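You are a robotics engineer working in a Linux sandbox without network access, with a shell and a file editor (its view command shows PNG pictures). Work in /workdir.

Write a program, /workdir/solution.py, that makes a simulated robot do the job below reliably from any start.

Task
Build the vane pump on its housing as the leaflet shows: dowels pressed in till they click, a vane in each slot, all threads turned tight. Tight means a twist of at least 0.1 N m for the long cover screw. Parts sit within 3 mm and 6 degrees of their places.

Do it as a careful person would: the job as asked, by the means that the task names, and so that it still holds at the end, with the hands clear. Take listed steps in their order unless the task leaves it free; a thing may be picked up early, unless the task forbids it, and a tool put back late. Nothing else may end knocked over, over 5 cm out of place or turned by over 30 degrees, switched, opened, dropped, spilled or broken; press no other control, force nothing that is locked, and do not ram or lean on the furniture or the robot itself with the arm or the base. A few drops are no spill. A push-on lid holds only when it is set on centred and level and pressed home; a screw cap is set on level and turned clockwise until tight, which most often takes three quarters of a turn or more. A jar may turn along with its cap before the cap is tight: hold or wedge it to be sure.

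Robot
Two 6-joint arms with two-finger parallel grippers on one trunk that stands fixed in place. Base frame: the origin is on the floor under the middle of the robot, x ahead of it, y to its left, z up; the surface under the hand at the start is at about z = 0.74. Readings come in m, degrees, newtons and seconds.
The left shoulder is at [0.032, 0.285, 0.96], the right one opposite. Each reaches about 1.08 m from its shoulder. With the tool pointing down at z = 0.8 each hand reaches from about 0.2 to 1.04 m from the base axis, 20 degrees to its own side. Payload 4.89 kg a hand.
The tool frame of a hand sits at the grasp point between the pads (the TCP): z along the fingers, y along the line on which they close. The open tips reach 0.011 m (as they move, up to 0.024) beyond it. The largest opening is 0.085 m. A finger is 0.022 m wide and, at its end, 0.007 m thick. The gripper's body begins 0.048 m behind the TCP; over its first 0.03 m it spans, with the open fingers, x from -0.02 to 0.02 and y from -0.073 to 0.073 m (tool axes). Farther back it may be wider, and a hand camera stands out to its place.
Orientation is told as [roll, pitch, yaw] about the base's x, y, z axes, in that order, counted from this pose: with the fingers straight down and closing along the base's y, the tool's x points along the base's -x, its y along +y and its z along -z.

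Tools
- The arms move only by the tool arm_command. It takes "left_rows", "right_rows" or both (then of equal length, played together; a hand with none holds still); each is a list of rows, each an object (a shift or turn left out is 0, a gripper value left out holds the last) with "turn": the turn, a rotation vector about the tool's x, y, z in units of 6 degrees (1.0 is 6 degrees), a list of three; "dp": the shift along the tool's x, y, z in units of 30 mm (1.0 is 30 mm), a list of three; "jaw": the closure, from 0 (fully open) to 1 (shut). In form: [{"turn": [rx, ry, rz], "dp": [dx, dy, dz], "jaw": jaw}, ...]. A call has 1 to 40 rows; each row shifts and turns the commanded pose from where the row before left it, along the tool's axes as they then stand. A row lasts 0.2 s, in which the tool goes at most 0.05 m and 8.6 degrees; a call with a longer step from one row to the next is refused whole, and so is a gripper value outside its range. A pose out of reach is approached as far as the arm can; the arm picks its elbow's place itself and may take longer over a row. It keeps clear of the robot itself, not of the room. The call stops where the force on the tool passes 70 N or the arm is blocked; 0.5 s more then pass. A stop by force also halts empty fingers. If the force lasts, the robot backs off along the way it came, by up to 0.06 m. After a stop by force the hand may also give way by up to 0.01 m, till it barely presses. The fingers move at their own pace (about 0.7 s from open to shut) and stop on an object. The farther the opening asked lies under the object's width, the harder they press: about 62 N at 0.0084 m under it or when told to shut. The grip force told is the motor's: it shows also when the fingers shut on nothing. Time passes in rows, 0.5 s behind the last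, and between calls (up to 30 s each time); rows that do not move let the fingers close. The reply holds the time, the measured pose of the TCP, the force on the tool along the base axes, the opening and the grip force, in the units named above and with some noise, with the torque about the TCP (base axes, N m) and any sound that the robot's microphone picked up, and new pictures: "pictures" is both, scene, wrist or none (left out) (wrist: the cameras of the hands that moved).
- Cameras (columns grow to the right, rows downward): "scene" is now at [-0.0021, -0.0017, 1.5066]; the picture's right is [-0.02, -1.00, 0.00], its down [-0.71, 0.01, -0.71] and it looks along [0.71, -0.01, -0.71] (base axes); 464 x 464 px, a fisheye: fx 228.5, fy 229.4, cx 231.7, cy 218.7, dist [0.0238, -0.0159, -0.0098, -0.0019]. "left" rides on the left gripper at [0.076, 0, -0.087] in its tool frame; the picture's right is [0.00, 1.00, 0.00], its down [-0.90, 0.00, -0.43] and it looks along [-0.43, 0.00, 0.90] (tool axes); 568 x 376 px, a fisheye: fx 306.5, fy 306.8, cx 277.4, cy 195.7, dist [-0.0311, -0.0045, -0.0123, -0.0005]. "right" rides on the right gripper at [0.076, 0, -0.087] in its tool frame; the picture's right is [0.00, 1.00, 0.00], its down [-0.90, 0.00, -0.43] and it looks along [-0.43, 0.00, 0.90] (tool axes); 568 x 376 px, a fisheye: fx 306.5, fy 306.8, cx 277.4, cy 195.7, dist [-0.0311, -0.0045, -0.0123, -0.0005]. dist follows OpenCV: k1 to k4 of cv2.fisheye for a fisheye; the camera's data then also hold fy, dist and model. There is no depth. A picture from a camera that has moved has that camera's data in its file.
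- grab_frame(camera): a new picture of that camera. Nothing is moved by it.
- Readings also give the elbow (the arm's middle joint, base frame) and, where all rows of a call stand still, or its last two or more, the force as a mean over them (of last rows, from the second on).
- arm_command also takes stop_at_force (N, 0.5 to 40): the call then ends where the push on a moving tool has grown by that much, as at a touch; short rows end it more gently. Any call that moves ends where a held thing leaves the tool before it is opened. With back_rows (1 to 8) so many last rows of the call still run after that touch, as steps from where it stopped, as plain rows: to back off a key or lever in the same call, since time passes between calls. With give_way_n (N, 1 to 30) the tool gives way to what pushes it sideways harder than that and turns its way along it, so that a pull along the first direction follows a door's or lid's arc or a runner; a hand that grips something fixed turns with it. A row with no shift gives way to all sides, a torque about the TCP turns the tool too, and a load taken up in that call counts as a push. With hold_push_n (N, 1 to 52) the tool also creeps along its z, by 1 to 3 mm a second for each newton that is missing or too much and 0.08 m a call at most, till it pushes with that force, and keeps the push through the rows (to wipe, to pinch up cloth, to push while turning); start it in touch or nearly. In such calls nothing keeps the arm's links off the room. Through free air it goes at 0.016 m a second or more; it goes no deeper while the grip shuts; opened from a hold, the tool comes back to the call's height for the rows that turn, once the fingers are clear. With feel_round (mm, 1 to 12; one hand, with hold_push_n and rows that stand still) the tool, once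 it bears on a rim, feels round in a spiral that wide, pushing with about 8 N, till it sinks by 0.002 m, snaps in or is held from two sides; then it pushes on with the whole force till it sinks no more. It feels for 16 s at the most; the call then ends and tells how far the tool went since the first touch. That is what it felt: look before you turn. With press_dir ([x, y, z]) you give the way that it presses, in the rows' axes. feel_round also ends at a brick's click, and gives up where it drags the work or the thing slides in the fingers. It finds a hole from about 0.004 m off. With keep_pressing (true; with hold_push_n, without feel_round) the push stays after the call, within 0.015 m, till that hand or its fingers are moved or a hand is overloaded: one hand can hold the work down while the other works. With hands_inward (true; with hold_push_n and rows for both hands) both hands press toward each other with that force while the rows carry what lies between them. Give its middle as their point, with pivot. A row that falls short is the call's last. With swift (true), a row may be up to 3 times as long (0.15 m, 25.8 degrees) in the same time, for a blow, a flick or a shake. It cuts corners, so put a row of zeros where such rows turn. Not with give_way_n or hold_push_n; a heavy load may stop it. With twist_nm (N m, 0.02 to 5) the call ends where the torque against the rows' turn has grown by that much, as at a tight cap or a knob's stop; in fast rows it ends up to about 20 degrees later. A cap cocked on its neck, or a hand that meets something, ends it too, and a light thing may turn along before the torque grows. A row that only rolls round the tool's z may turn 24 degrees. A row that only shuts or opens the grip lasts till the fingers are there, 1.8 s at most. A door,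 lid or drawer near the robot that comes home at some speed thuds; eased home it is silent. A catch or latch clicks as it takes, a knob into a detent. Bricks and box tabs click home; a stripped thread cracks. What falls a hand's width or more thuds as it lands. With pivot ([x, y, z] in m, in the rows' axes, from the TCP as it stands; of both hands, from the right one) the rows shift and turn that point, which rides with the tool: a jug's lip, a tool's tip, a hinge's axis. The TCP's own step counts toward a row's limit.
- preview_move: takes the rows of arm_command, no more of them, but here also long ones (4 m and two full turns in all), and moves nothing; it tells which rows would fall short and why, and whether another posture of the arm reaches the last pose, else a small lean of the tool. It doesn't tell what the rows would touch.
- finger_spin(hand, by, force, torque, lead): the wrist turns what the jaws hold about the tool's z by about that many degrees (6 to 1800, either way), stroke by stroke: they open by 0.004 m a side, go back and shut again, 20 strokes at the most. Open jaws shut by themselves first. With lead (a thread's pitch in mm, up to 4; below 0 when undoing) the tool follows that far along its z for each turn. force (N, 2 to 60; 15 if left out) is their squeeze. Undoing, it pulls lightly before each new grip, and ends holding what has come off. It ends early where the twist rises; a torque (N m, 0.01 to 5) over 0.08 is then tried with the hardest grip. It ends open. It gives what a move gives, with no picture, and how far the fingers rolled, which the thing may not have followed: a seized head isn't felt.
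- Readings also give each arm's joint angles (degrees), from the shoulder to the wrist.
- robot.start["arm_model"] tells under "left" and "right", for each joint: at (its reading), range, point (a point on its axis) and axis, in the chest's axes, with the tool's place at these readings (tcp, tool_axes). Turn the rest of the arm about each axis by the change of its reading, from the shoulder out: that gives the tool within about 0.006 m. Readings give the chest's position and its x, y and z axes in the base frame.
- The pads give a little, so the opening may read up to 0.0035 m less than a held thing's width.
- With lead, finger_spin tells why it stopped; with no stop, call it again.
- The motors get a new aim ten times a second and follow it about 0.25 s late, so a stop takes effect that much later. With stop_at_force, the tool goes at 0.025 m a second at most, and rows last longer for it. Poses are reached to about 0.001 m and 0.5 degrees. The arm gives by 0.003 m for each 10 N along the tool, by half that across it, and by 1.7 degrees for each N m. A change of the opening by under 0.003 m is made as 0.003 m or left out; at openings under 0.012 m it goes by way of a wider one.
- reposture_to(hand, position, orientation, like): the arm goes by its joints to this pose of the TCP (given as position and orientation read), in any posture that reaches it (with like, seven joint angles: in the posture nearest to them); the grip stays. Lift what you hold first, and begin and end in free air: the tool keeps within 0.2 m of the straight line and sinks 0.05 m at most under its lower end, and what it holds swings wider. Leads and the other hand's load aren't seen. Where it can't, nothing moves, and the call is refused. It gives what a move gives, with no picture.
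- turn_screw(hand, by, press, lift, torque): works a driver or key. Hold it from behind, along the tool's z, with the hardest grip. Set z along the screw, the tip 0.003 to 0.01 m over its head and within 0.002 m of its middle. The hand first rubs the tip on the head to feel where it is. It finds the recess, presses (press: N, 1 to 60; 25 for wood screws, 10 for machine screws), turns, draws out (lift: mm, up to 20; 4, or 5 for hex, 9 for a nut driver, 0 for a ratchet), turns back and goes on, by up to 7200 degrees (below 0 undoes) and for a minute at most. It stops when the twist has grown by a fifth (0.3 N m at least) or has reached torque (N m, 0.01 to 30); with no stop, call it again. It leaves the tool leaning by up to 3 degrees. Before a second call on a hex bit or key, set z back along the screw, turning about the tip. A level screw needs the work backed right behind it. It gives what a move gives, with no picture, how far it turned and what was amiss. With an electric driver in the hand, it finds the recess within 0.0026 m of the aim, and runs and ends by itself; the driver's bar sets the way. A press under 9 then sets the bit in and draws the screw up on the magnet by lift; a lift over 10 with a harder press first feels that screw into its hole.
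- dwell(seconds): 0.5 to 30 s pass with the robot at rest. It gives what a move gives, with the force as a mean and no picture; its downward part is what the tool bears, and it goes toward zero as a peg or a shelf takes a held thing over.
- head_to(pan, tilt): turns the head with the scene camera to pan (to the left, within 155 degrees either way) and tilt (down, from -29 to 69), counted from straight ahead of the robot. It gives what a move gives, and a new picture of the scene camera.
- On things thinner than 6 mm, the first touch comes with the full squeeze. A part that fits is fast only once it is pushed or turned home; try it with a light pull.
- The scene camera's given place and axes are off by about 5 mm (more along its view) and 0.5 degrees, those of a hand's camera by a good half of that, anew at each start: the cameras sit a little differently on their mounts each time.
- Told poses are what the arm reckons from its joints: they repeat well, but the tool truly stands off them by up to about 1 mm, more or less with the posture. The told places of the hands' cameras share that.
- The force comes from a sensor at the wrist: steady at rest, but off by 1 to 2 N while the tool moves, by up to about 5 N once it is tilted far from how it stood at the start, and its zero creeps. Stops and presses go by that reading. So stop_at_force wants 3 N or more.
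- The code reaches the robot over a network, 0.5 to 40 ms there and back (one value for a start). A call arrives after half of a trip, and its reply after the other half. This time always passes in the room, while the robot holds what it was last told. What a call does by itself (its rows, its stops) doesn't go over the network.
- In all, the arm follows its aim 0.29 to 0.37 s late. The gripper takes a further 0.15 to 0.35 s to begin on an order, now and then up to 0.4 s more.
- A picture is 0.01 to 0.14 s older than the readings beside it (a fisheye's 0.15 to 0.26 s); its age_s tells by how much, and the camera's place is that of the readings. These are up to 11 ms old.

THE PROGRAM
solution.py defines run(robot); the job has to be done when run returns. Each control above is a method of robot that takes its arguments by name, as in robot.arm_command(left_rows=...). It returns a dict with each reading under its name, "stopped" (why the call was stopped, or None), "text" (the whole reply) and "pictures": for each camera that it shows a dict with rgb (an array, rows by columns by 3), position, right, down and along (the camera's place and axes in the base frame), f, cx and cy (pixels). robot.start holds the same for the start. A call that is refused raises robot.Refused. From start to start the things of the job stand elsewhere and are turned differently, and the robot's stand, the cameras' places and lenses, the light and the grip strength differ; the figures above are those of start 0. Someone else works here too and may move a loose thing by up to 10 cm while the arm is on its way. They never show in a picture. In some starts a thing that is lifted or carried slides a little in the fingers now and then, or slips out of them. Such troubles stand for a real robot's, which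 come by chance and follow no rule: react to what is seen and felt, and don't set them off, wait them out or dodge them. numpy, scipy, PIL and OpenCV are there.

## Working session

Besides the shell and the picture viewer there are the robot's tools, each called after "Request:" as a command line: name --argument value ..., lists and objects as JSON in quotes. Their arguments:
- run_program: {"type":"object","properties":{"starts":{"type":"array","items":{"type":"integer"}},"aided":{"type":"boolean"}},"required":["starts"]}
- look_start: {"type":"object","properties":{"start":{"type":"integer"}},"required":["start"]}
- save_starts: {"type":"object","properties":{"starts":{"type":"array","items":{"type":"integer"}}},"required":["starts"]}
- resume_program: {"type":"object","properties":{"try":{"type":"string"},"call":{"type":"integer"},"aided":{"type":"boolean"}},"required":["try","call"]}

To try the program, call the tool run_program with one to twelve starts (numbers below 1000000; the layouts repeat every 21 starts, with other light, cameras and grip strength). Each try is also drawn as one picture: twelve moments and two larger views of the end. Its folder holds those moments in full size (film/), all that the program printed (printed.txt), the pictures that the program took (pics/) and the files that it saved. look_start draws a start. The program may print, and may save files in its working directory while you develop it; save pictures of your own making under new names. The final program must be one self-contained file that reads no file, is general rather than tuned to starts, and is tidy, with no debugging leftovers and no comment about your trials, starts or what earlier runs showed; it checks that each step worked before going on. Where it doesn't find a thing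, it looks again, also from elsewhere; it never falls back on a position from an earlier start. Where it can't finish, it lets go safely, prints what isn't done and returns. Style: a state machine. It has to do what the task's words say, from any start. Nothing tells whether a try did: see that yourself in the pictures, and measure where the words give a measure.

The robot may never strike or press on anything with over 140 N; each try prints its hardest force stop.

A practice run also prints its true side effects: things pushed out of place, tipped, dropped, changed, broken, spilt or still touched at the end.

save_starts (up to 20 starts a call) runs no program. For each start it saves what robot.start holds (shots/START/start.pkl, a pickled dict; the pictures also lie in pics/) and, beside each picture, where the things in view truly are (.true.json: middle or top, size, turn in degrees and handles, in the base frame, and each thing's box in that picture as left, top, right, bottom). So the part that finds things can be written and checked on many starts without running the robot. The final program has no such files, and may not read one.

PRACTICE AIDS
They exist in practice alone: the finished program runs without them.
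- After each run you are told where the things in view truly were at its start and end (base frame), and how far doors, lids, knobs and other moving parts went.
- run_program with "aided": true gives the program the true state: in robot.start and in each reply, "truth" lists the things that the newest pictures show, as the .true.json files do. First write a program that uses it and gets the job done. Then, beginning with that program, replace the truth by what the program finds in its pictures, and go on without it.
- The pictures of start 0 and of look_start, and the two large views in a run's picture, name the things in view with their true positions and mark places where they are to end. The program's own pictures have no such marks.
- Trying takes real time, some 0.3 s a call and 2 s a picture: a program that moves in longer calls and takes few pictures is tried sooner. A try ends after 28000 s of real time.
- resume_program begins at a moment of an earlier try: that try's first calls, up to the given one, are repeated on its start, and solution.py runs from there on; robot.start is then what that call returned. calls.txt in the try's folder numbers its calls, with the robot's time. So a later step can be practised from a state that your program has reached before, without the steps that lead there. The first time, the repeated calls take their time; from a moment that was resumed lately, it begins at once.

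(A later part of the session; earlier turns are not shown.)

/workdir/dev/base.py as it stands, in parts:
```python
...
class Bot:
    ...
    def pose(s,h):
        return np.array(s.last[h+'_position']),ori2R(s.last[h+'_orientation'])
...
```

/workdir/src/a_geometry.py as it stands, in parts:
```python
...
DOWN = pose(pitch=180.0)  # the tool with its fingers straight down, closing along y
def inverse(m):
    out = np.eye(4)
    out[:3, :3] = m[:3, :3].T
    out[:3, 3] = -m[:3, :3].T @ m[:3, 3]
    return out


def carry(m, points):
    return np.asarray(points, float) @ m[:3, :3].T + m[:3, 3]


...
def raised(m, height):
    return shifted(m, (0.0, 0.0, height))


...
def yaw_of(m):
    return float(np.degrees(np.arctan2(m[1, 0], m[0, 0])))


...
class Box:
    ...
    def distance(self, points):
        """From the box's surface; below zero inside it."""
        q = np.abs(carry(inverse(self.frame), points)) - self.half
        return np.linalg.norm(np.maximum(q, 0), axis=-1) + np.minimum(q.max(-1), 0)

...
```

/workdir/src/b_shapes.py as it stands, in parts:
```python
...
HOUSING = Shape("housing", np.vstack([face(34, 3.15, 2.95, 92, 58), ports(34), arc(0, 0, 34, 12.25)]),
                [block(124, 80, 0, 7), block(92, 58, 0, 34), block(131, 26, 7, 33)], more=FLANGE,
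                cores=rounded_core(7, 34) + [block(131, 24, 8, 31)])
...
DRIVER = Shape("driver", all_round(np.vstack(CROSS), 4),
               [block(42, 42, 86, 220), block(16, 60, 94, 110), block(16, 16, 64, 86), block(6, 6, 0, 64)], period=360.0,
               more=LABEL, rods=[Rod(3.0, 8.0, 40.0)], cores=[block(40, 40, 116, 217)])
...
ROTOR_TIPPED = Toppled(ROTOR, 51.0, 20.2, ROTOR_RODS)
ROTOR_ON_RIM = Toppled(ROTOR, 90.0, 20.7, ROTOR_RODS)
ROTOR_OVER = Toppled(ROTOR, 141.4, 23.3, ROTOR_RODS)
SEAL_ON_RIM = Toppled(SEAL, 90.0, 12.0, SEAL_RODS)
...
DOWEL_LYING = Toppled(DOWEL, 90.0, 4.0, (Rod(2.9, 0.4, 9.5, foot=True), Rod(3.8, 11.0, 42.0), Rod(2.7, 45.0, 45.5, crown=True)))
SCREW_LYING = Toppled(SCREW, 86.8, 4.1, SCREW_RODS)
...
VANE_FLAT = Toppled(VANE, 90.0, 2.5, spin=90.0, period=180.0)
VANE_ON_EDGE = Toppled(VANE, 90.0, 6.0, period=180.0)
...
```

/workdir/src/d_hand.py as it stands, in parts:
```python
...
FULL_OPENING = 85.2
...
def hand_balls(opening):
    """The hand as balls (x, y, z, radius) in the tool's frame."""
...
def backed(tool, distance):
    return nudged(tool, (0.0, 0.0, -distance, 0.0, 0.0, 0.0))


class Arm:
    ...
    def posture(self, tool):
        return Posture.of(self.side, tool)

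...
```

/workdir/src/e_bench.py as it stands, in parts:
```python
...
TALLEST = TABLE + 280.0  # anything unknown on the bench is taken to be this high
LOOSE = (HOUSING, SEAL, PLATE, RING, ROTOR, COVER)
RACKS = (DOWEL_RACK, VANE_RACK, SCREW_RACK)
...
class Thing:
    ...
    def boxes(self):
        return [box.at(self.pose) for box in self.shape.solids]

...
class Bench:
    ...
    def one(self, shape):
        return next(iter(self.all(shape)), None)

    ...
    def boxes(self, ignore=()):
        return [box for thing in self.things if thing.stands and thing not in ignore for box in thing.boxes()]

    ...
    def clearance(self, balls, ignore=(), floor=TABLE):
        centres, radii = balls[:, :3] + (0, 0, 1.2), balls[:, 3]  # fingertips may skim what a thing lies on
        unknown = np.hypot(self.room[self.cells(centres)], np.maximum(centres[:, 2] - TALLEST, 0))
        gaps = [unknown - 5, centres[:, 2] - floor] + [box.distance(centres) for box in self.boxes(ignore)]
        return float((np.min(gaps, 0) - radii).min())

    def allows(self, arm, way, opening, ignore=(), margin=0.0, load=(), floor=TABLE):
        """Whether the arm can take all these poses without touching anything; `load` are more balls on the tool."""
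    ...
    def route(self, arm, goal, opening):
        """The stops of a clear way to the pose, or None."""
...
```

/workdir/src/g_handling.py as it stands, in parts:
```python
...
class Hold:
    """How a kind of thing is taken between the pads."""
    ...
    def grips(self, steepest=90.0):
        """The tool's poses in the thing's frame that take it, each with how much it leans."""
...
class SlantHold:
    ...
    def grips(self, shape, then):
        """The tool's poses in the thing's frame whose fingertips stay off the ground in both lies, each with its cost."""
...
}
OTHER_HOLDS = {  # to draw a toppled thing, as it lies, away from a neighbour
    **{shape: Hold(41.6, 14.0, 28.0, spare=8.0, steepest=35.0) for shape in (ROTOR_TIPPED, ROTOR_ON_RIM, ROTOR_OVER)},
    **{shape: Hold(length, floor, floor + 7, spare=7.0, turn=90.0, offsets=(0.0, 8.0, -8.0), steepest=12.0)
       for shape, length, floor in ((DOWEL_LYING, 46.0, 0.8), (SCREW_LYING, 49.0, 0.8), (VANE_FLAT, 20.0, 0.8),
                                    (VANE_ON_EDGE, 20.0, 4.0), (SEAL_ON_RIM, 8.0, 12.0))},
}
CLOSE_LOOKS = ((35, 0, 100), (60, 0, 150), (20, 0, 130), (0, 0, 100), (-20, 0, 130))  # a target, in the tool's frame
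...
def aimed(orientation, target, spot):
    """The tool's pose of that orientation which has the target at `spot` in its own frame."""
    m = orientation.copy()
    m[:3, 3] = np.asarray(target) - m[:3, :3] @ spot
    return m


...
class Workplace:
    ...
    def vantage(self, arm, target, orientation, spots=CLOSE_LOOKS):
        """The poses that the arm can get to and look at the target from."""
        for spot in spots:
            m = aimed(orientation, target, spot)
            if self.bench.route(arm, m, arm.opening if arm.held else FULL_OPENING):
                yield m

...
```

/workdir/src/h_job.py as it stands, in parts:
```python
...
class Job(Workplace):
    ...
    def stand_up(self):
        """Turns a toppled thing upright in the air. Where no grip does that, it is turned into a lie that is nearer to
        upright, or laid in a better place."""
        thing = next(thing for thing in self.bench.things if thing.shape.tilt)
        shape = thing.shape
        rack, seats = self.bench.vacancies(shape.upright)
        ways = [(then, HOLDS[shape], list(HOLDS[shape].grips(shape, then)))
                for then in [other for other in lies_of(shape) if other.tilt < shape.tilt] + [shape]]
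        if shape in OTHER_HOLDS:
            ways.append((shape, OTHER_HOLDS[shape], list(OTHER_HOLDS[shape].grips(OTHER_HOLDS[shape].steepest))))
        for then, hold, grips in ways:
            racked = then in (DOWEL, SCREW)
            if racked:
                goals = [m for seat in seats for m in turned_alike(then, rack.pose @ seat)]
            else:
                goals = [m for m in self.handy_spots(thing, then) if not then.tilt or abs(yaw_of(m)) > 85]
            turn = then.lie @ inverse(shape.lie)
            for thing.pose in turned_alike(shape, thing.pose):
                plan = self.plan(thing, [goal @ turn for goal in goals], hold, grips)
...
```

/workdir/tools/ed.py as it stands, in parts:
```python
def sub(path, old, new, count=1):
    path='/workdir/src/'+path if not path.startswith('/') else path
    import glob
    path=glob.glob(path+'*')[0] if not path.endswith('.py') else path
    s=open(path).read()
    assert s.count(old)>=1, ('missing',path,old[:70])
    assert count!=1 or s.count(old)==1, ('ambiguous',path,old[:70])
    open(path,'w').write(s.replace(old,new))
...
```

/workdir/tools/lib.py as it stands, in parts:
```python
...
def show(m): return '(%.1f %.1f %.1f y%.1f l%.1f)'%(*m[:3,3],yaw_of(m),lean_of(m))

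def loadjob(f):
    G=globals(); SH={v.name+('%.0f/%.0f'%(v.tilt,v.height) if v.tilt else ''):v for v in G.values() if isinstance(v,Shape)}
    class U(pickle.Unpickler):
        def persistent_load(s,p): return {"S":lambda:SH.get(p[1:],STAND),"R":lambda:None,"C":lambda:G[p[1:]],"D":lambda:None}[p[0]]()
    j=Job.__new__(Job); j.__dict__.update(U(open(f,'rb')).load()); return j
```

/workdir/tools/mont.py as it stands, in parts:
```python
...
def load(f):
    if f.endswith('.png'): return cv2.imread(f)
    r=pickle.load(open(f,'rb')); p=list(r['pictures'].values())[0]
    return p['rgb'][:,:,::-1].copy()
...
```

View /workdir/runs/047_start1/film.png

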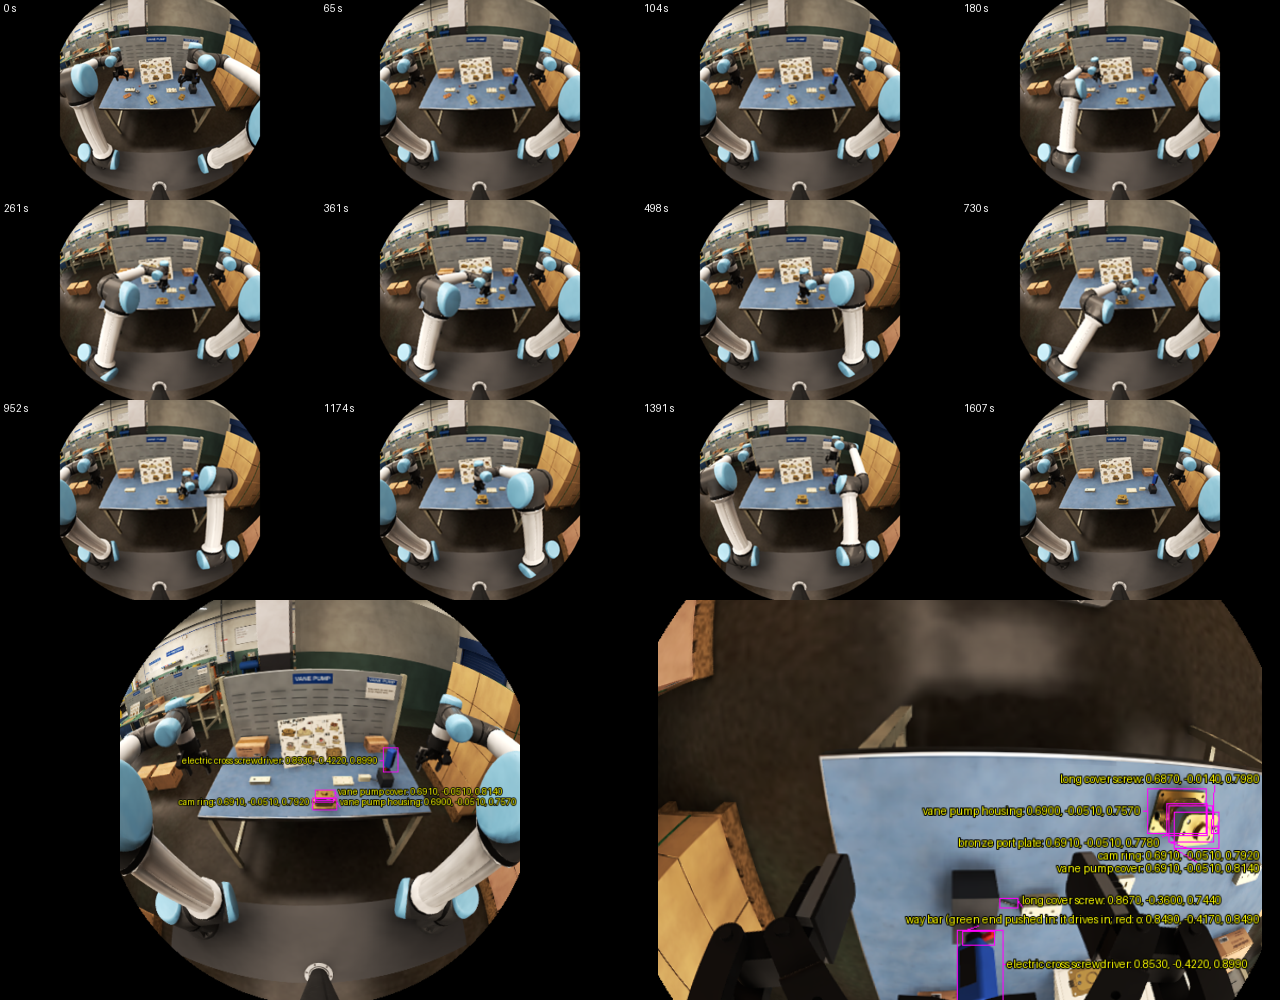

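```bash
cd /workdir; sed -n 395,412p runs/047_start1/log.txt | cut -c1-220; sed -n '640,660p' runs/047_start1/calls.txt | cut -c1-200; cat src/a_geometry.py | head -131; cat dev/*.py | grep -n "def snapshot" ; ls dev; cat build.py
```

```text
 639 #379 == set_screw  t=1195 cpu=156
 639 #379    plan right take (869.8 -320.0 810.6 y-9.8 l0.0) put (693.4 -88.0 840.6 y49.4 l0.0)
 641 #380    locate screw rack (869.5 -299.9 739.9 y90.2 l0.0) moved [ 0.07  0.25 -0.02] sup 1.00 seen 0.95
 643 #381    locate screw (868.3 -320.2 744.0 y90.2 l0.0) moved [-0.24  1.26 -0.  ] sup 0.89 seen 0.56
 644 #381    settle 0 miss 0.31 [-0.26  0.12  0.11 -0.1   0.   -0.23]
 646 #381    gripped screw opening 10.8 57.1 N off [-0.25  0.   -0.19 -0.    0.   -0.  ] F [-0.1  1.7  1.2]
 646 #381 -- DROP screw row 6 of 7
 647 #381 !! set_screw: the screw has left the fingers
 647 #381 == recover  t=1207 cpu=157
 647 #381 == find_stray  t=1207 cpu=157
 653 #397       lies 15: 87 (867 -360 740 y-119) 0.75; 87 (874 -346 740 y62) 0.74; 87 (867 -358 740 y61) 0.65 truth [([867, -360, 744], -34.0, 86)]
 657 #399       lies 16: 87 (865 -363 740 y-119) 0.62; 87 (874 -348 740 y59) 0.54; 87 (866 -362 740 y60) 0.46 truth [([867, -360, 744], -34.0, 86)]
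 657 #399    FOUND toppled screw 86.8 [ 865.1 -363.2  744.1] yaw -119 host None truth [([867, -360, 744], -34.0, 86)]
 657 #399 == stand_up  t=1240 cpu=178
 657 #399 !! stand_up: no grip gets at the toppled screw
 657 #399 == recover  t=1240 cpu=179
 657 #399 == find_stray  t=1240 cpu=179
 658 #399       [arm_command] None right hand out of reach, approached as far as the arm can: row 7 (row 7: joint 3 at its end (1 is at the shoulder); short by 0.013 m and 0.0 degrees)
640 1198.1 s arm_command
641 1198.1 s grab_frame
642 1199.8 s arm_command
643 1199.8 s grab_frame
644 1201.7 s arm_command
645 1203.0 s arm_command
646 1204.2 s arm_command
647 1207.1 s arm_command
648 1211.2 s arm_command
649 1211.2 s grab_frame
650 1214.5 s arm_command
651 1214.5 s grab_frame
652 1217.8 s arm_command
653 1217.8 s grab_frame
654 1234.2 s arm_command
655 1234.2 s grab_frame
656 1240.5 s arm_command
657 1240.5 s grab_frame
658 1254.5 s arm_command
659 1256.8 s arm_command
660 1256.8 s grab_frame
"""Builds the vane pump: finds the parts with the hand cameras, stacks them on the housing, tightens the screws.

Lengths are in mm and angles in degrees, in the robot's base frame. A pose is a 4 x 4 matrix. A part's own frame
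has its origin in the middle of its underside and its x along its long side.
"""
import contextlib
import copy
import itertools
import re
from dataclasses import dataclass, field, replace

import cv2
import numpy as np
from scipy import fft
from scipy.optimize import least_squares, linear_sum_assignment
from scipy.spatial.transform import Rotation

TABLE = 740.0


class Setback(Exception):
    """A step did not work out; the job looks at the bench again and goes on from what it finds."""


# ---------------------------------------------------------------------------------------------------- geometry

def pose(x=0.0, y=0.0, z=0.0, yaw=0.0, pitch=0.0, roll=0.0):
    m = np.eye(4)
    m[:3, :3] = Rotation.from_euler("xyz", [roll, pitch, yaw], degrees=True).as_matrix()
    m[:3, 3] = x, y, z
    return m


DOWN = pose(pitch=180.0)  # the tool with its fingers straight down, closing along y


def inverse(m):
    out = np.eye(4)
    out[:3, :3] = m[:3, :3].T
    out[:3, 3] = -m[:3, :3].T @ m[:3, 3]
    return out


def carry(m, points):
    return np.asarray(points, float) @ m[:3, :3].T + m[:3, 3]


def shifted(m, shift):
    out = m.copy()
    out[:3, 3] += shift
    return out


def raised(m, height):
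    return shifted(m, (0.0, 0.0, height))


def nudged(m, step):
    """The pose after a shift and a turn (six numbers) along its own axes."""
    change = np.eye(4)
    change[:3, :3] = Rotation.from_rotvec(step[3:], degrees=True).as_matrix()
    change[:3, 3] = step[:3]
    return m @ change


def step_between(a, b):
    """The shift and turn, along a's axes, that lead from a to b."""
    change = inverse(a) @ b
    return np.concatenate([change[:3, 3], Rotation.from_matrix(change[:3, :3]).as_rotvec(degrees=True)])


def wrapped(angle, period=360.0):
    return (angle + period / 2) % period - period / 2


def yaw_of(m):
    return float(np.degrees(np.arctan2(m[1, 0], m[0, 0])))


def lean_of(m):
    return float(np.degrees(np.arccos(min(abs(m[2, 2]), 1.0))))


def apart(a, b):
    """How far two poses lie from each other, seen from above."""
    return float(np.hypot(*(a[:2, 3] - b[:2, 3])))


def size(vector):
    return float(np.linalg.norm(vector))


@dataclass
class Box:
    frame: np.ndarray
    half: np.ndarray

    @staticmethod
    def spanning(xs, ys, zs):
        ends = np.sort(np.array([xs, ys, zs], float))
        return Box(pose(*ends.mean(1)), (ends[:, 1] - ends[:, 0]) / 2)

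    def at(self, m):
        return Box(m @ self.frame, self.half)

    def grown(self, margin):
        return Box(self.frame, self.half + margin)

    def hides(self, eye, points, margin=0.0):
        """Which of the points the box hides from the eye."""
        to_box = inverse(self.frame)
        start = carry(to_box, eye)
        way = carry(to_box, points) - start
        way[np.abs(way) < 1e-9] = 1e-9
        half = self.half + margin
        a, b = (-half - start) / way, (half - start) / way
        enter, leave = np.minimum(a, b).max(-1), np.maximum(a, b).min(-1)
        return (enter < leave) & (leave > 0) & (enter < 1)

    def distance(self, points):
        """From the box's surface; below zero inside it."""
        q = np.abs(carry(inverse(self.frame), points)) - self.half
        return np.linalg.norm(np.maximum(q, 0), axis=-1) + np.minimum(q.max(-1), 0)

    def lattice(self, spacing):
        axes = [np.linspace(-h, h, int(np.ceil(2 * h / spacing)) + 1) for h in self.half]
        return carry(self.frame, np.stack(np.meshgrid(*axes), -1).reshape(-1, 3))


def block(length, width, bottom, top, x=0.0, y=0.0):
    return Box.spanning((x - length / 2, x + length / 2), (y - width / 2, y + width / 2), (bottom, top))
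106:def snapshot(job, state):
base.py
hooks.py
p.py
x0.py
x1.py
x10.py
x11.py
x12.py
x2.py
x3.py
x4.py
x5.py
x6.py
x7.py
x8.py
x9.py
#!/usr/bin/env python
"""build.py final | dev [snapshot.pkl [state]] [+extra.py]"""
import sys,glob,re,base64,zlib,os
src=''.join(open(f).read() for f in sorted(glob.glob('/workdir/src/[a-y]_*.py')))
args=[a for a in sys.argv[1:] if a[0] not in '+-']
if args[0]=='final':
    src=''.join(l for l in src.splitlines(True) if not l.rstrip().endswith('# dev'))
else:
    src+=open('/workdir/dev/hooks.py').read()
    src+='VERBOSE=%r\n'%('-q' not in sys.argv)
    if len(args)>1:
        m=re.search(r'snap_(\d+)_(\w+)\.pkl',args[1])
        src+='RESUME=(%d,%r,%r)\n'%(int(m[1]),args[2] if len(args)>2 else m[2],base64.b64encode(zlib.compress(open(args[1],'rb').read())).decode())
        print('resume: try',os.path.basename(os.path.dirname(args[1])),'call',int(m[1]))
    else: src+='RESUME=None\n'
    for a in sys.argv[1:]:
        if a[0]=='+': src+=open(a[1:]).read()
compile(src,'solution.py','exec')
open('/workdir/solution.py','w').write(src)
```

```bash
cd /workdir; grep -n 'DROP\|FOUND\|lies\|!!\|dowel rack' runs/047_start17/log.txt | tail -24 | cut -c1-260; echo; grep -n -B14 -A8 'arm_command\] stopped' runs/047_start10/log.txt | sed -n 1,40p | cut -c1-200
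```

```text
135: 243 #146       lies 12: 0 (701 283 740 y58) 1.00 truth [([701, 283, 750], -122.0, 0)]
136: 243 #146    FOUND cam ring 0.0 [700.9 283.3 750.4] yaw 58 host None truth [([701, 283, 750], -122.0, 0)]
143: 270 #151    dowel rack: 0.87 of [0.87 0.31 0.31]
152: 270 #154    dowel rack (869.3 371.0 740.0 y90.2 l0.0)
156: 270 #184       lies 13: 0 (842 89 740 y0) 0.63; 90 (873 378 763 y76) 0.58; 90 (872 378 763 y78) 0.58 truth [([867, 369, 779], -70.0, 36)]
157: 276 #186       lies 14: 0 (838 99 779 y-0) 0.20; 90 (856 101 779 y-112) 0.17; 90 (856 101 779 y-110) 0.14 truth [([867, 369, 779], -70.0, 36)]
158: 282 #188       lies 15: 90 (865 380 763 y102) 0.18; 90 (868 368 763 y99) 0.07; 90 (868 369 763 y99) 0.07 truth [([867, 369, 779], -70.0, 36)]
159: 288 #190       lies 16: 90 (870 111 779 y75) 0.02; 90 (869 111 779 y78) 0.01; 0 (862 112 779 y0) -0.02 truth [([867, 369, 779], -70.0, 36)]
160: 295 #192       lies 17: 90 (773 -71 747 y82) 0.19; 90 (776 -53 747 y-101) 0.17; 90 (773 -71 747 y-97) 0.11 truth []
161: 295 #192 !! find_stray: the dowel is not found
164: 302 #204       lies 18: 90 (876 374 763 y61) 0.62; 90 (876 374 763 y59) 0.57; 90 (883 385 763 y-118) 0.53 truth [([867, 369, 779], -70.0, 36)]
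165: 308 #206       lies 19: 0 (866 374 763 y-0) 0.17; 90 (865 380 763 y103) 0.16; 90 (865 380 763 y102) 0.12 truth [([867, 369, 779], -70.0, 36)]
166: 314 #208       lies 20: 90 (669 279 760 y-121) 0.27; 90 (676 249 760 y-32) 0.25; 90 (669 279 760 y61) 0.24 truth []
167: 320 #210       lies 21: 90 (900 166 748 y-113) 0.19; 90 (900 165 748 y-111) 0.16; 90 (895 154 748 y70) 0.12 truth []
168: 326 #212       lies 22: 90 (889 136 748 y69) 0.11; 90 (889 136 748 y70) 0.11; 90 (896 156 748 y69) 0.08 truth [([867, 369, 779], -70.0, 36)]
169: 326 #212 !! find_stray: the dowel is not found
177: 353 #217    dowel rack: 0.87 of [0.87 0.33 0.32]
186: 353 #220    dowel rack (869.4 370.7 740.0 y90.3 l0.0)
190: 353 #249       lies 23: 90 (765 -124 747 y82) 0.56; 90 (770 -98 747 y-100) 0.54; 0 (864 98 740 y-0) 0.53 truth [([867, 369, 779], -70.0, 36)]
191: 359 #252       lies 24: 90 (767 -110 747 y84) 0.18; 90 (765 -123 747 y83) 0.17; 90 (768 -110 747 y-99) 0.13 truth [([867, 369, 779], -70.0, 36)]
192: 365 #254       lies 25: 90 (771 -84 747 y82) 0.29; 90 (769 -99 747 y83) 0.14; 90 (769 -100 747 y-99) 0.12 truth [([867, 369, 779], -70.0, 36)]
193: 372 #256       lies 26: 90 (854 96 779 y130) 0.09; 90 (869 110 779 y70) 0.08; 90 (854 96 779 y130) 0.08 truth []
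194: 378 #258       lies 27: 90 (866 380 763 y102) 0.16; 90 (866 380 763 y101) 0.11; 90 (869 363 763 y-83) 0.10 truth [([867, 369, 779], -70.0, 36)]
195: 378 #258 !! find_stray: the dowel is not found

61-  95 #43     in hand lip seal -0.1 0.98 of [1.   0.43 0.51 0.42 0.34 0.53 0.3 ]
62-  97 #50     in hand lip seal -0.0 0.96 of [1.   0.32 0.44 0.42 0.4  0.53 0.4 ]
63- 100 #50     settle 2 miss 0.38 [-0.    0.29  0.4  -0.2   0.   -0.18]
64- 101 #50     over [-0.23  0.46  7.7   0.19  0.07  0.18] F [-0.4  0.4  0.3] open 23.8
65- 102 #57     in hand lip seal -0.3 0.96 of [1.   0.4  0.47 0.43 0.   0.   0.  ]
66- 102 #57     over [-0.23  0.46  7.7   0.19  0.07  0.18] F [-0.4  0.4  0.3] open 23.8
67- 103 #57        [arm_command] None the right tool went since the first touch: [0.0008, 0.0006, -0.0016]
68- 104 #57     over [ 0.63  0.91  6.3   0.08 -0.5   0.18] F [-0.7  0.5  2.2] open 23.8
69- 107 #57  == press_seal  t=220 cpu=39
70- 109 #58     pump [ 0.9  -0.27 -0.71] sup 0.86 seen 0.96
71- 111 #58     settle 0 miss 0.10 [-0.17  0.14  0.    0.1   0.3  -0.  ]
72- 112 #58     tips over [0.51 0.31 0.2 ] [-0.2  0.2  0.6]
73- 115 #58     settle 0 miss 0.12 [-0.11  0.16  0.4   0.1   0.3  -0.  ]
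74- 116 #58     tips over [-0.05  0.21  6.4 ] [ 0.   0.1 -0.2]
75: 117 #58        [arm_command] stopped in row 5 (right hand): the force on the tool passed its limit at 70 N (the readings are from after the stop); the commanded pose is now the measured one 
76- 118 #58     tips over [ 0.54  0.1  -0.5 ] [-0.6 -0.2  2.4]
77- 119 #58  == set_dowel  t=241 cpu=39
78- 119 #58     plan left take (921.0 224.1 792.6 y-8.8 l0.0) put (747.6 5.0 807.6 y-25.8 l0.0)
79- 122 #59     locate dowel rack (920.1 270.1 740.2 y90.1 l0.0) moved [-0.01 -0.14 -1.12] sup 1.00 seen 1.00
80- 124 #60     locate dowel (920.4 224.4 753.0 y90.1 l0.0) moved [ 0.28 -0.16  0.  ] sup 0.98 seen 0.86
81- 125 #60     settle 0 miss 0.31 [ 0.19  0.15  0.18 -0.2  -0.    0.31]
82- 127 #60     gripped dowel opening 7.9 51.8 N off [ 0.24 -0.   -0.42 -0.   -0.    0.  ] F [ 0.7 -1.3  0.6]
83- 130 #61     pump [ 0.41 -0.21  0.04] sup 0.92 seen 0.96
```

```bash
cd /workdir; cat src/c_vision.py; cat tools/ed.py; cat dev/hooks.py | head -130
```

```text
# ------------------------------------------------------------------------------------------------------ vision

def told_place(picture):
    u, _, vt = np.linalg.svd(np.array([picture["right"], picture["down"], picture["along"]], float).T)
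    m = pose(*1000 * np.asarray(picture["position"]))
    m[:3, :3] = u @ vt
    return m


class View:
    """One picture of a hand camera. `mount` corrects the camera's told place; `screens` are boxes in its way."""

    def __init__(self, picture, told, mount, screens):
        self.rgb = picture["rgb"].astype(np.float32)
        self.told = told
        self.focal = np.array([picture["f"], picture["fy"]])
        self.centre = np.array([picture["cx"], picture["cy"]])
        self.dist = picture["dist"]
        self.mount = mount
        self.screens = screens

    @property
    def frame(self):
        return nudged(self.told, self.mount)

    def screened(self, boxes):
        view = copy.copy(self)
        view.screens = self.screens + boxes
        return view

    def unshaded(self):
        """The view with hues alone, in which neither shadows nor highlights make edges."""
        view = copy.copy(self)
        view.rgb = 700 * self.rgb / (self.rgb.sum(-1, keepdims=True) + 20)
        return view

    def pixels(self, points, frame=None):
        q = carry(inverse(self.frame if frame is None else frame), points)
        off_axis = np.hypot(q[..., 0], q[..., 1]) + 1e-9
        t = np.minimum(np.arctan2(off_axis, q[..., 2]), 1.3)
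        k, t2 = self.dist, t * t
        bent = t * (1 + t2 * (k[0] + t2 * (k[1] + t2 * (k[2] + t2 * k[3]))))
        return q[..., :2] * (bent / off_axis)[..., None] * self.focal + self.centre

    def sees(self, points, boxes=(), border=6):
        uv = self.pixels(points)
        height, width = self.rgb.shape[:2]
        seen = (uv > border).all(-1) & (uv[..., 0] < width - border) & (uv[..., 1] < height - border)
        seen &= np.linalg.norm((uv - self.centre) / self.focal, axis=-1) < 0.93
        eye = self.frame[:3, 3]
        for box in itertools.chain(self.screens, boxes):
            seen &= ~box.hides(eye, points)
        return seen

    def colours(self, uv):
        table = uv.astype(np.float32).reshape(len(uv), -1, 2)
        colours = cv2.remap(self.rgb, table, None, cv2.INTER_CUBIC, borderMode=cv2.BORDER_REPLICATE)
        return colours.reshape(*uv.shape[:-1], 3).clip(0)

    def plan(self, grid):
        """The picture laid onto a grid of points, and which of them it shows."""
        coarse = self.sees(grid[::3, ::3]).astype(np.uint8)
        seen = cv2.resize(cv2.erode(coarse, np.ones((3, 3))), grid.shape[1::-1], interpolation=cv2.INTER_NEAREST)
        return self.colours(self.pixels(grid)), seen > 0

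    def trace(self, edges, reach):
        """Looks across each edge point for the strongest step of colour: its pixel, the normal, found or not."""
        uv = self.pixels(edges[:, :3])
        along = self.pixels(edges[:, :3] + 0.1 * edges[:, 3:]) - uv
        along /= np.linalg.norm(along, axis=1, keepdims=True) + 1e-9
        normal = np.stack([-along[:, 1], along[:, 0]], 1)
        offsets = np.arange(-reach - 1, reach + 1.01, 0.25)
        across = uv[:, None] + offsets[:, None] * normal[:, None]
        profile = sum(self.colours(across + side * along[:, None]) for side in (-0.7, 0.0, 0.7)) / 3
        step = np.linalg.norm(profile[:, 6:] - profile[:, :-6], axis=2)
        offsets = offsets[3:-3]
        best = np.argmax(step[:, 1:-1] * (1 - 0.3 * (offsets[1:-1] / reach) ** 2), 1) + 1
        before, peak, after = (step[np.arange(len(best)), best + i] for i in (-1, 0, 1))
        found = (peak >= 0.98 * np.maximum(before, after)) & (peak > 18) & (best > 1) & (best < len(offsets) - 2)
        fine = np.clip(0.5 * (before - after) / np.minimum(before - 2 * peak + after, -1e-6), -1, 1)
        return uv + (offsets[best] + 0.25 * fine)[:, None] * normal, normal, found


@dataclass
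class Match:
    pose: np.ndarray
    support: float  # the share of the edge points in view that the pictures confirm
    seen: float  # the share of the edge points that the best picture has in view


ON_TABLE = (30.0, 30.0, 0.3, 0.05, 0.05, 30.0)  # how far a fit may move a thing along and about its axes
MOUNT_PLAY = np.array([3.0, 3.0, 4.0, 0.4, 0.4, 0.4])


def fit(views, shape, guess, play=ON_TABLE, reaches=(5, 3, 2, 1.5), boxes=(), pivot=np.eye(4), calibrate=False):
    """Moves the shape about `pivot` till its edges lie on the pictures'; with `calibrate`, the camera's mount too."""
    mount = views[0].mount
    spread = np.concatenate([play, MOUNT_PLAY] if calibrate else [play])
    unknown = np.concatenate([np.zeros(6), mount])[:len(spread)]
    start, back = guess @ pivot, inverse(pivot)

    def misses(x, traces):
        m = nudged(start, x[:6]) @ back
        return np.concatenate([
            ((view.pixels(carry(m, points), nudged(view.told, x[6:]) if calibrate else None) - uv) * normal).sum(1)
            for view, points, uv, normal in traces])

    def traced(reach):
        m = nudged(start, unknown[:6]) @ back
        cores = [core.at(m) for core in shape.cores] + list(boxes)
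        traces, counts, shares = [], [], [0.0]
        for view in views:
            own = shape.seen_from(carry(inverse(m), view.frame[:3, 3]))
            edges = edges_at(m, own)
            seen = view.sees(edges[:, :3], cores)
            if seen.sum() >= 6:
                uv, normal, found = view.trace(edges[seen], reach)
                traces.append((view, own[seen][found, :3], uv[found], normal[found]))
                counts.append(seen.sum())
                shares.append(seen.mean())
        return traces if sum(len(uv) for _, _, uv, _ in traces) >= 6 else None, sum(counts), max(shares)

    for reach in reaches:
        traces, _, seen = traced(reach)
        if not traces:
            return Match(guess, 0.0, seen)
        miss = misses(unknown, traces)
        slopes = np.stack([(misses(unknown + 0.01 * e, traces) - miss) / 0.01 for e in np.eye(len(spread))], 1)
        change = np.zeros(len(spread))
        for _ in range(6):
            weight = 1 / (1 + ((miss + slopes @ change) / (0.3 * reach)) ** 2) ** 2
            normal_matrix = slopes.T @ (slopes * weight[:, None]) + np.diag(spread ** -2.0)
            change = -np.linalg.solve(normal_matrix, slopes.T @ (weight * miss) + unknown / spread ** 2)
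        unknown = unknown + change
        if calibrate:
            mount[:] = unknown[6:]
    traces, count, seen = traced(2.5)
    m = nudged(start, unknown[:6]) @ back
    if not shape.period:
        m = m @ pose(yaw=-step_between(guess, m)[5])
    return Match(m, (np.abs(misses(unknown, traces)) < 1.6).sum() / count if traces else 0.0, seen)


def plan_grid(xs, ys, z, cell):
    x, y = np.meshgrid(np.arange(*xs, cell), np.arange(*ys, cell), indexing="ij")
    return np.stack([x, y, np.full_like(x, z)], -1)


def edge_field(views, grid):
    """Per grid point, the direction of the edge that the views agree on, as a complex number of twice its angle."""
    total, weights = 0.0, 1e-9
    for view in views:
        image, seen = view.plan(grid)
        gx, gy = (cv2.Scharr(image, cv2.CV_32F, *order) / 32 for order in ((0, 1), (1, 0)))
        doubled = (gx * gx - gy * gy).sum(-1) + 2j * (gx * gy).sum(-1)
        offset = view.frame[:3, 3] - grid
        weight = seen * (100 * offset[..., 2] / (offset ** 2).sum(-1)) ** 2
        total = total + weight * doubled / (np.abs(doubled) + 200)
        weights = weights + weight
    return (total / weights).astype(np.complex64)


def search(views, shape, xs, ys, base=TABLE, cell=1.5, count=4, possible=None):
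    """The likeliest poses of a level shape whose middle lies in the given ranges, each with its score."""
    pad = shape.radius + 5
    level, planes = shape.edges[shape.edges[:, 5] == 0], []
    for z in np.unique(level[:, 2]):
        grid = plan_grid((xs[0] - pad, xs[1] + pad), (ys[0] - pad, ys[1] + pad), base + z, cell)
        padded = [fft.next_fast_len(n) for n in grid.shape[:2]]
        blur = np.exp(-2 * (0.6 * np.pi) ** 2 * np.add.outer(*(fft.fftfreq(n) ** 2 for n in padded)), dtype=np.float32)
        planes.append((level[level[:, 2] == z], blur * fft.fft2(edge_field(views, grid), padded)))
    turns = max(int(np.radians(shape.period) * shape.radius / (2 * cell)), 1)
    best, best_yaw = np.full(padded, -1.0), np.zeros(padded)
    for yaw in np.arange(turns) * shape.period / turns:
        product = 0
        for edges, spectrum in planes:
            edges = edges_at(pose(yaw=yaw), edges)
            stencil = np.zeros(padded, np.complex64)
            np.add.at(stencil, tuple(np.round(edges[:, :2].T / cell).astype(int)), -(edges[:, 3] + 1j * edges[:, 4]) ** 2)
            product = product + spectrum * fft.fft2(stencil).conj()
        score = fft.ifft2(product).real / len(level)
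        best_yaw[score > best] = yaw
        best = np.maximum(best, score)
    best = best[:grid.shape[0], :grid.shape[1]]
    best[(np.abs(grid[..., :2] - [np.mean(xs), np.mean(ys)]) > [np.ptp(xs) / 2, np.ptp(ys) / 2]).any(-1)] = -1
    if possible:
        best[~possible(grid * (1, 1, 0) + (0, 0, base))] = -1
    guesses = []
    while len(guesses) < count and best.max() > 0.1:
        at = np.unravel_index(best.argmax(), best.shape)
        guesses.append((float(best[at]), pose(*grid[at][:2], base, best_yaw[at])))
        best[np.linalg.norm(grid - grid[at], axis=-1) < 0.6 * shape.radius] = -1
    return guesses


def around(m, within):
    return [m[i, 3] + np.array([-within, within]) for i in (0, 1)]


def search_near(views, shape, guess, within):
    """The likeliest pose that close to the guess, turned as little as its symmetry allows."""
    cell = max(min(size(view.frame[:3, 3] - guess[:3, 3]) for view in views) / 300, shape.radius / 50)
    found = search(views, shape, *around(guess, within), guess[2, 3], cell, 1)
    m = found[0][1] if found else guess
    period = 90.0 if shape is DRIVER else shape.period  # the driver is searched for by the cross on its top
    return pose(*m[:3, 3], yaw_of(guess) + (wrapped(yaw_of(m) - yaw_of(guess), period) if period else 0))


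def find_mount(views, shape, guess, boxes):
    """Sets the camera's mount so that all views agree on where the standing shape is, and tells where that is."""
    mount, sights = views[0].mount, []
    for view in views:
        match = fit([view], shape, search_near([view], shape, guess, 14.0), play=(5, 5, 6, 1, 1, 3), boxes=boxes)
        points = shape.edges[::6, :3]
        points = points[view.sees(carry(match.pose, points), boxes)]
        if match.support > 0.6:
            sights.append((view, points, view.pixels(carry(match.pose, points))))
    if len(sights) < 4:
        return Match(guess, 0.0, 0.0)

    def misses(x):
        m = nudged(guess, x[:6])
        return np.concatenate([x / np.concatenate([ON_TABLE, MOUNT_PLAY])] + [
            (view.pixels(carry(m, points), nudged(view.told, x[6:])) - uv).ravel() for view, points, uv in sights])

    x = least_squares(misses, np.concatenate([np.zeros(6), mount]), loss="soft_l1").x
    mount[:] = x[6:]
    return fit(views, shape, pose(*nudged(guess, x[:6])[:2, 3], guess[2, 3], yaw_of(guess) + x[5]),
               play=(5, 5, 0.1, 0.2, 0.2, 5), reaches=(3, 2, 1.5), boxes=boxes, calibrate=True)
def sub(path, old, new, count=1):
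    path='/workdir/src/'+path if not path.startswith('/') else path
    import glob
    path=glob.glob(path+'*')[0] if not path.endswith('.py') else path
    s=open(path).read()
    assert s.count(old)>=1, ('missing',path,old[:70])
    assert count!=1 or s.count(old)==1, ('ambiguous',path,old[:70])
    open(path,'w').write(s.replace(old,new))
def between(path, a, b, new):
    import glob
    path=glob.glob('/workdir/src/'+path+'*')[0]
    s=open(path).read(); i=s.index(a); j=s.index(b,i+1) if b else len(s)
    open(path,'w').write(s[:i]+new+s[j:])


# ---- development hooks
import pickle as _pickle, base64 as _b64, zlib as _zlib, traceback as _tb, time as _time
_S = {"calls": 0, "time": 0.0, "fits": [], "truth": None}
def show(m): return '(%.1f %.1f %.1f y%.1f l%.1f)' % (*m[:3, 3], yaw_of(m), lean_of(m))
_LOG = open("log.txt", "w", buffering=1)
def trace(text): _LOG.write("%4d #%-3d %s\n" % (_S["calls"], len(_S["fits"]) - 1, text))
class _Robot:
    def __init__(s, r): s._r = r; s.start = r.start; s.Refused = r.Refused
    def __getattr__(s, n):
        f = getattr(s._r, n)
        def g(**k):
            _S["calls"] += 1
            if _S["calls"] - _S.get("first", 0) > _S.get("most", 1100): raise RuntimeError("dev guard: too many calls")
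            r = f(**k)
            _S["time"] = r.get("time", _S["time"])
            if r.get("truth"): _S["truth"] = r["truth"]
            extra = [l for l in r["text"].split("\n") if n != "grab_frame" and not l.startswith(("time", "left_", "right_", "chest", "head", "stopped", "Stopped")) and l.strip() and "joints allow" not in l and "stops so far" not in l]
            st = r.get("stopped")
            if st and "changed by as much as was asked" in st: st = None
            extra = [l for l in extra if l != r.get("stopped")]
            if st or extra: trace("      [%s] %s %s" % (n, str(st)[:250], " | ".join(extra)[:400]))
            return r
        return g
_view_init = View.__init__
def _vi(self, *a): _view_init(self, *a); self.call = _S["calls"]
View.__init__ = _vi
_fit = fit
def _shape_data(sh): return dict(name=sh.name, face=sh.face, more=sh.more, period=sh.period, rods=[vars(r) for r in sh.rods], solids=[(b.frame, b.half) for b in sh.solids], cores=[(b.frame, b.half) for b in sh.cores])
def fit(views, shape, guess, *a, **k):
    k.update(zip(("play", "reaches", "boxes"), a))
    vs = [dict(call=v.call, told=v.told.copy(), mount=v.mount.copy(), screens=[(b.frame, b.half) for b in v.screens]) for v in views]
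    r = _fit(views, shape, guess, **k)
    if shape.tilt or len(_S["fits"]) > 1500: return r
    if "boxes" in k: k = dict(k, boxes=[(b.frame, b.half) for b in k["boxes"]])
    _S["fits"].append(dict(call=_S["calls"], views=vs, shape=_shape_data(shape), guess=guess.copy(), k=k, pose=r.pose.copy(), support=r.support, seen=r.seen))
    return r
def _sn(v): return v.name + ("%.0f/%.0f" % (v.tilt, v.height) if v.tilt else "")
_SHAPES = {_sn(v): v for v in list(globals().values()) if isinstance(v, Shape)}
class _P(_pickle.Pickler):
    def persistent_id(s, o):
        if isinstance(o, Shape) and _SHAPES.get(_sn(o)) is o: return "S" + _sn(o)
        if isinstance(o, _Robot): return "R"
        if isinstance(o, type) and o.__name__ in globals() and globals()[o.__name__] is o and o.__module__ == __name__: return "C" + o.__name__
        if isinstance(o, dict) and "text" in o and "stopped" in o: return "D"
_NAMES = {"housing": "vane pump housing", "lip seal": "lip seal", "port plate": "bronze port plate", "cam ring": "cam ring", "rotor": "slotted rotor", "cover": "vane pump cover", "vane": "carbon vane", "dowel": "stepped dowel", "screw": "long cover screw", "driver": "electric cross screwdriver"}
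_look = Workplace.look
def _lk(self, arm):
    v = _look(self, arm)
    T = _S["truth"]
    if T:
        for th in self.bench.things:
            if th.strayed or th.shape.name not in _NAMES or (th.host is not None and th.host.grip is not None): continue
            c = carry(th.pose, (0, 0, 153 if th.shape is DRIVER else th.shape.height / 2))
            ts = [t for t in T if t["name"] == _NAMES[th.shape.name]]
            if not ts: continue
            t = min(ts, key=lambda t: size(1000 * np.array(t["centre"]) - c)); d = 1000 * np.array(t["centre"]) - c
            many = th.shape in (VANE, DOWEL, SCREW)
            if th is arm.held:
                if size(d) > 2.2 or t["tilt"] > (3 if th.shape is VANE else 2): trace(f"   ?? HELD {th.shape.name} off(tool) {np.round(arm.at[:3, :3].T @ d, 1)} tilt {t['tilt']} dyaw {wrapped(t['yaw'] - yaw_of(th.pose), th.shape.period or 1):.0f}")
            elif (size(d) > 8 and not many) or t["tilt"] > 3:
                key = (id(th), tuple(t["centre"]))
                if key not in _S: _S[key] = 1; trace(f"   ?? MOVED {th.shape.name} by {np.round(d)} at {t['centre']} yaw {t['yaw']} tilt {t['tilt']}")
    return v
Workplace.look = _lk
def snapshot(job, state):
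    if state == "choose": return
    if state not in ("take_stock", "calibrate"): job.overview = []
    trace("== %s  t=%.0f cpu=%.0f" % (state, _S["time"], _time.process_time()))
    with open("snap_%04d_%s.pkl" % (_S["calls"], state), "wb") as f: _P(f).dump(job.__dict__)
def run(robot):
    robot = _Robot(robot)
    job = Job.__new__(Job)
    try:
        if RESUME:
            import io
            class U(_pickle.Unpickler):
                def persistent_load(s, p): return {"S": lambda: _SHAPES[p[1:]], "R": lambda: robot, "C": lambda: globals()[p[1:]], "D": lambda: robot.start}[p[0]]()
            try: job.__init__(robot)
            except KeyError: pass
            job.__dict__.update(U(io.BytesIO(_zlib.decompress(_b64.b64decode(RESUME[2])))).load())
            _S["calls"] = _S["first"] = RESUME[0]
            job.run(RESUME[1])
        else:
            job.__init__(robot); job.run()
    except Exception as e: trace(_tb.format_exc()); print("EXC", repr(e))
    finally: _pickle.dump(_S["fits"], open("fits.pkl", "wb"))

_release = Workplace.release
def _rl(self, arm, m, widen):
    if _S["truth"]: self.look(arm)
    return _release(self, arm, m, widen)
Workplace.release = _rl
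```

```bash
cd /workdir/tools; cat > t40.py <<'E'
from lib import *
j=loadjob('/workdir/runs/047_start1/snap_0657_stand_up.pkl')
for t in j.bench.things:
    if t.host is None or t.shape is DRIVER: print(t.shape.name, np.round(t.pose[:3,3]), round(yaw_of(t.pose)), t.stands)
F=pickle.load(open('/workdir/runs/047_start1/fits.pkl','rb'))
drv=j.bench.one(DRIVER); seen=set()
for f in F:
    for v in f['views']:
        if v['call'] in seen or v['call']<640: continue
        seen.add(v['call']); tool=v['told']@inverse(j.arms[1].camera); h=hand_balls(85.2); c=carry(tool,h[:,:3])
        d=np.min([b.distance(c) for b in drv.boxes()],0)-h[:,3]
        if d.min()<30: print(v['call'],show(tool),round(d.min(),1),h[d.argmin()])
E
OMP_NUM_THREADS=1 python t40.py 2>&1 | tail -30 | cut -c1-200; ls ../shots | head -30; cat ../shots/1/*scene*.true.json 2>/dev/null | python -c "import json,sys; d=json.load(sys.stdin); print([t for t in (d if isinstance(d,list) else d['things']) if 'driver' in t['name']])" | cut -c1-600
```

```text
housing [690. -51. 740.] 89 True
dowel rack [870. 320. 740.] 90 True
vane rack [ 859. -170.  740.] 90 True
screw rack [ 870. -300.  740.] 90 True
toppled screw [ 865. -363.  740.] -119 True
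driver's stand [ 849. -420.  740.] 0 True
driver [ 849. -420.  746.] 0 True
641 (869.7 -320.0 880.8 y170.4 l0.1) -2.3 [  0.         -58.6        -50.60737533  23.        ]
643 (870.0 -320.1 825.8 y170.4 l0.1) -2.4 [  0.         -58.6        -50.60737533  23.        ]
655 (866.9 -359.8 882.8 y105.0 l0.6) 4.0 [   0.    0. -110.   44.]
657 (911.6 -364.5 829.1 y174.7 l0.8) 9.2 [   0.    0. -110.   44.]
692 (866.1 -359.7 959.0 y104.8 l0.1) 15.7 [-11.         -49.6          2.39262467   1.5       ]
694 (906.3 -363.6 960.0 y174.6 l0.1) 19.0 [ 11.         -49.6          2.39262467   1.5       ]
698 (867.3 -359.6 882.7 y104.5 l0.6) 4.1 [   0.    0. -110.   44.]
700 (910.5 -364.7 829.5 y174.6 l0.4) 8.5 [   0.    0. -110.   44.]
731 (902.0 -370.7 1001.2 y174.1 l0.1) 27.0 [ 11.         -49.6         11.39262467   1.5       ]
735 (865.9 -359.7 959.1 y104.7 l0.2) 15.8 [-11.         -43.1         11.39262467   1.5       ]
737 (905.6 -363.5 959.1 y174.4 l0.2) 18.1 [ 11.         -49.6          2.39262467   1.5       ]
0
1
10
11
12
13
14
15
16
17
18
19
2
3
4
5
6
7
8
9Traceback (most recent call last):
  File "<string>", line 1, in <module>
    import json,sys; d=json.load(sys.stdin); print([t for t in (d if isinstance(d,list) else d['things']) if 'driver' in t['name']])
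                       ~~~~~~~~~^^^^^^^^^^^
    return loads(fp.read(),
        cls=cls, object_hook=object_hook,
        parse_float=parse_float, parse_int=parse_int,
        parse_constant=parse_constant, object_pairs_hook=object_pairs_hook, **kw)
    return _default_decoder.decode(s)
           ~~~~~~~~~~~~~~~~~~~~~~~^^^
    obj, end = self.raw_decode(s, idx=_w(s, 0).end())
               ~~~~~~~~~~~~~~~^^^^^^^^^^^^^^^^^^^^^^^
    raise JSONDecodeError("Expecting value", s, err.value) from None
json.decoder.JSONDecodeError: Expecting value: line 1 column 1 (char 0)
```

```bash
cd /workdir; cp -r src src_old3; cat > /tmp/e.py <<'E'
import sys; sys.path.insert(0,'/workdir/tools')
from ed import *
sub('g_', '''OTHER_HOLDS = {  # to draw a toppled thing, as it lies, away from a neighbour
    **{shape: Hold(41.6, 14.0, 28.0, spare=8.0, steepest=35.0) for shape in (ROTOR_TIPPED, ROTOR_ON_RIM, ROTOR_OVER)},
    **{shape: Hold(length, floor, floor + 7, spare=7.0, turn=90.0, offsets=(0.0, 8.0, -8.0), steepest=12.0)
       for shape, length, floor in ((DOWEL_LYING, 46.0, 0.8), (SCREW_LYING, 49.0, 0.8), (VANE_FLAT, 20.0, 0.8),
                                    (VANE_ON_EDGE, 20.0, 4.0), (SEAL_ON_RIM, 8.0, 12.0))},
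}''','''OTHER_HOLDS = [  # to draw a toppled thing, as it lies, away from a neighbour
    *((shape, Hold(41.6, 14.0, 28.0, spare=8.0, steepest=35.0)) for shape in (ROTOR_TIPPED, ROTOR_ON_RIM, ROTOR_OVER)),
    (SCREW_LYING, Hold(5.6, 0.8, 8.0, spare=9.0, offsets=(0.0, -8.0, -16.0), steepest=40.0)),
    (DOWEL_LYING, Hold(8.0, 0.8, 8.0, spare=8.0, offsets=(0.0, 8.0), steepest=40.0)),
    *((shape, Hold(length, floor, floor + 7, spare=7.0, turn=90.0, offsets=(0.0, 8.0, -8.0), steepest=12.0))
      for shape, length, floor in ((DOWEL_LYING, 46.0, 0.8), (SCREW_LYING, 49.0, 0.8), (VANE_FLAT, 20.0, 0.8),
                                   (VANE_ON_EDGE, 20.0, 4.0), (SEAL_ON_RIM, 8.0, 12.0))),
]''')
sub('h_','''        if shape in OTHER_HOLDS:
            ways.append((shape, OTHER_HOLDS[shape], list(OTHER_HOLDS[shape].grips(OTHER_HOLDS[shape].steepest))))
''','''        ways += [(shape, hold, list(hold.grips(hold.steepest))) for lie, hold in OTHER_HOLDS if lie is shape]
''')
sub('g_','''        for spot in spots:
            m = aimed(orientation, target, spot)
            if self.bench.route(arm, m, arm.opening if arm.held else FULL_OPENING):
                yield m''','''        opening = arm.opening if arm.held else FULL_OPENING
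        for spot in spots:
            m = aimed(orientation, target, spot)
            if self.bench.allows(arm, [m], opening, margin=8.0 * arm.calibrated) and self.bench.route(arm, m, opening):
                yield m''')
sub('e_','''        gaps = [unknown - 5, centres[:, 2] - floor] + [box.distance(centres) for box in self.boxes(ignore)]
''','''        gaps = [unknown - 5, centres[:, 2] - floor]
        gaps += [box.distance(centres) - DRIVER_SWAY * (thing.shape is DRIVER)
                 for thing in self.things if thing.stands and thing not in ignore for box in thing.boxes()]
''')
sub('e_','''LOOSE = (HOUSING''','''DRIVER_SWAY = 5.0  # it stands loosely in its stand
LOOSE = (HOUSING''')
E
python /tmp/e.py; cd tools; cat > t41.py <<'E'
from lib import *
j=loadjob('/workdir/runs/047_start1/snap_0657_stand_up.pkl')
th=next(t for t in j.bench.things if t.shape.tilt); sh=th.shape
for p in (th.pose, pose(866.6,-360.4,740,-120), pose(872.6,-349.6,740,61)):
  th.pose=p
  for lie,hold in OTHER_HOLDS:
    if lie is not sh: continue
    gs=list(hold.grips(hold.steepest))
    for arm in j.arms:
        ok=[(g,c) for g,c in gs if arm.posture(th.pose@g).possible]
        def cl(g,ign=[th]):
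            take=th.pose@g; way=[take,raised(take,25),raised(take,45),backed(take,70)]
            hand=hand_balls(hold.width+hold.spare); 
            return round(j.bench.clearance(np.vstack([np.c_[carry(m,hand[:,:3]),hand[:,3]] for m in way]),ign),1), round(j.bench.clearance(np.vstack([arm.posture(m).balls for m in way]),ign),1), show(take@DOWN)
        print(hold.width,arm.hand,len(ok),sorted([cl(g) for g,c in ok],reverse=True)[:3])
E
OMP_NUM_THREADS=1 python t41.py 2>&1 | tail -30 | cut -c1-260
```

```text
5.6 left 0 []
5.6 right 218 [(0.5, -11.2, '(868.0 -358.0 767.6 y-119.4 l18.0)'), (0.5, -16.3, '(868.1 -357.9 767.7 y-119.4 l22.0)'), (0.5, -20.1, '(868.4 -357.3 767.7 y-119.4 l26.0)')]
49.0 left 0 []
49.0 right 30 [(-26.7, 7.9, '(854.9 -357.4 764.0 y150.6 l10.0)'), (-26.7, 7.9, '(854.9 -357.4 764.0 y-29.4 l10.0)'), (-26.7, 4.0, '(861.8 -361.4 764.0 y150.6 l10.0)')]
5.6 left 0 []
5.6 right 218 [(0.4, -6.6, '(869.6 -355.3 767.3 y-120.0 l14.0)'), (0.4, -12.0, '(869.6 -355.2 767.6 y-120.0 l18.0)'), (0.4, -16.6, '(869.7 -355.1 767.7 y-120.0 l22.0)')]
49.0 left 0 []
49.0 right 30 [(-26.7, 10.5, '(856.4 -354.5 764.0 y150.0 l10.0)'), (-26.7, 10.5, '(856.4 -354.5 764.0 y-30.0 l10.0)'), (-26.7, 6.6, '(863.4 -358.5 764.0 y150.0 l10.0)')]
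5.6 left 0 []
5.6 right 220 [(0.4, -11.1, '(867.7 -358.4 767.6 y-119.0 l18.0)'), (0.4, -16.3, '(867.8 -358.2 767.7 y-119.0 l22.0)'), (0.4, -20.3, '(868.1 -357.7 767.7 y-119.0 l26.0)')]
49.0 left 0 []
49.0 right 30 [(-17.3, 18.9, '(862.3 -343.9 764.0 y151.0 l10.0)'), (-17.3, 18.9, '(862.3 -343.9 764.0 y-29.0 l10.0)'), (-19.4, 12.0, '(863.6 -344.6 763.4 y151.0 l6.0)')]
```

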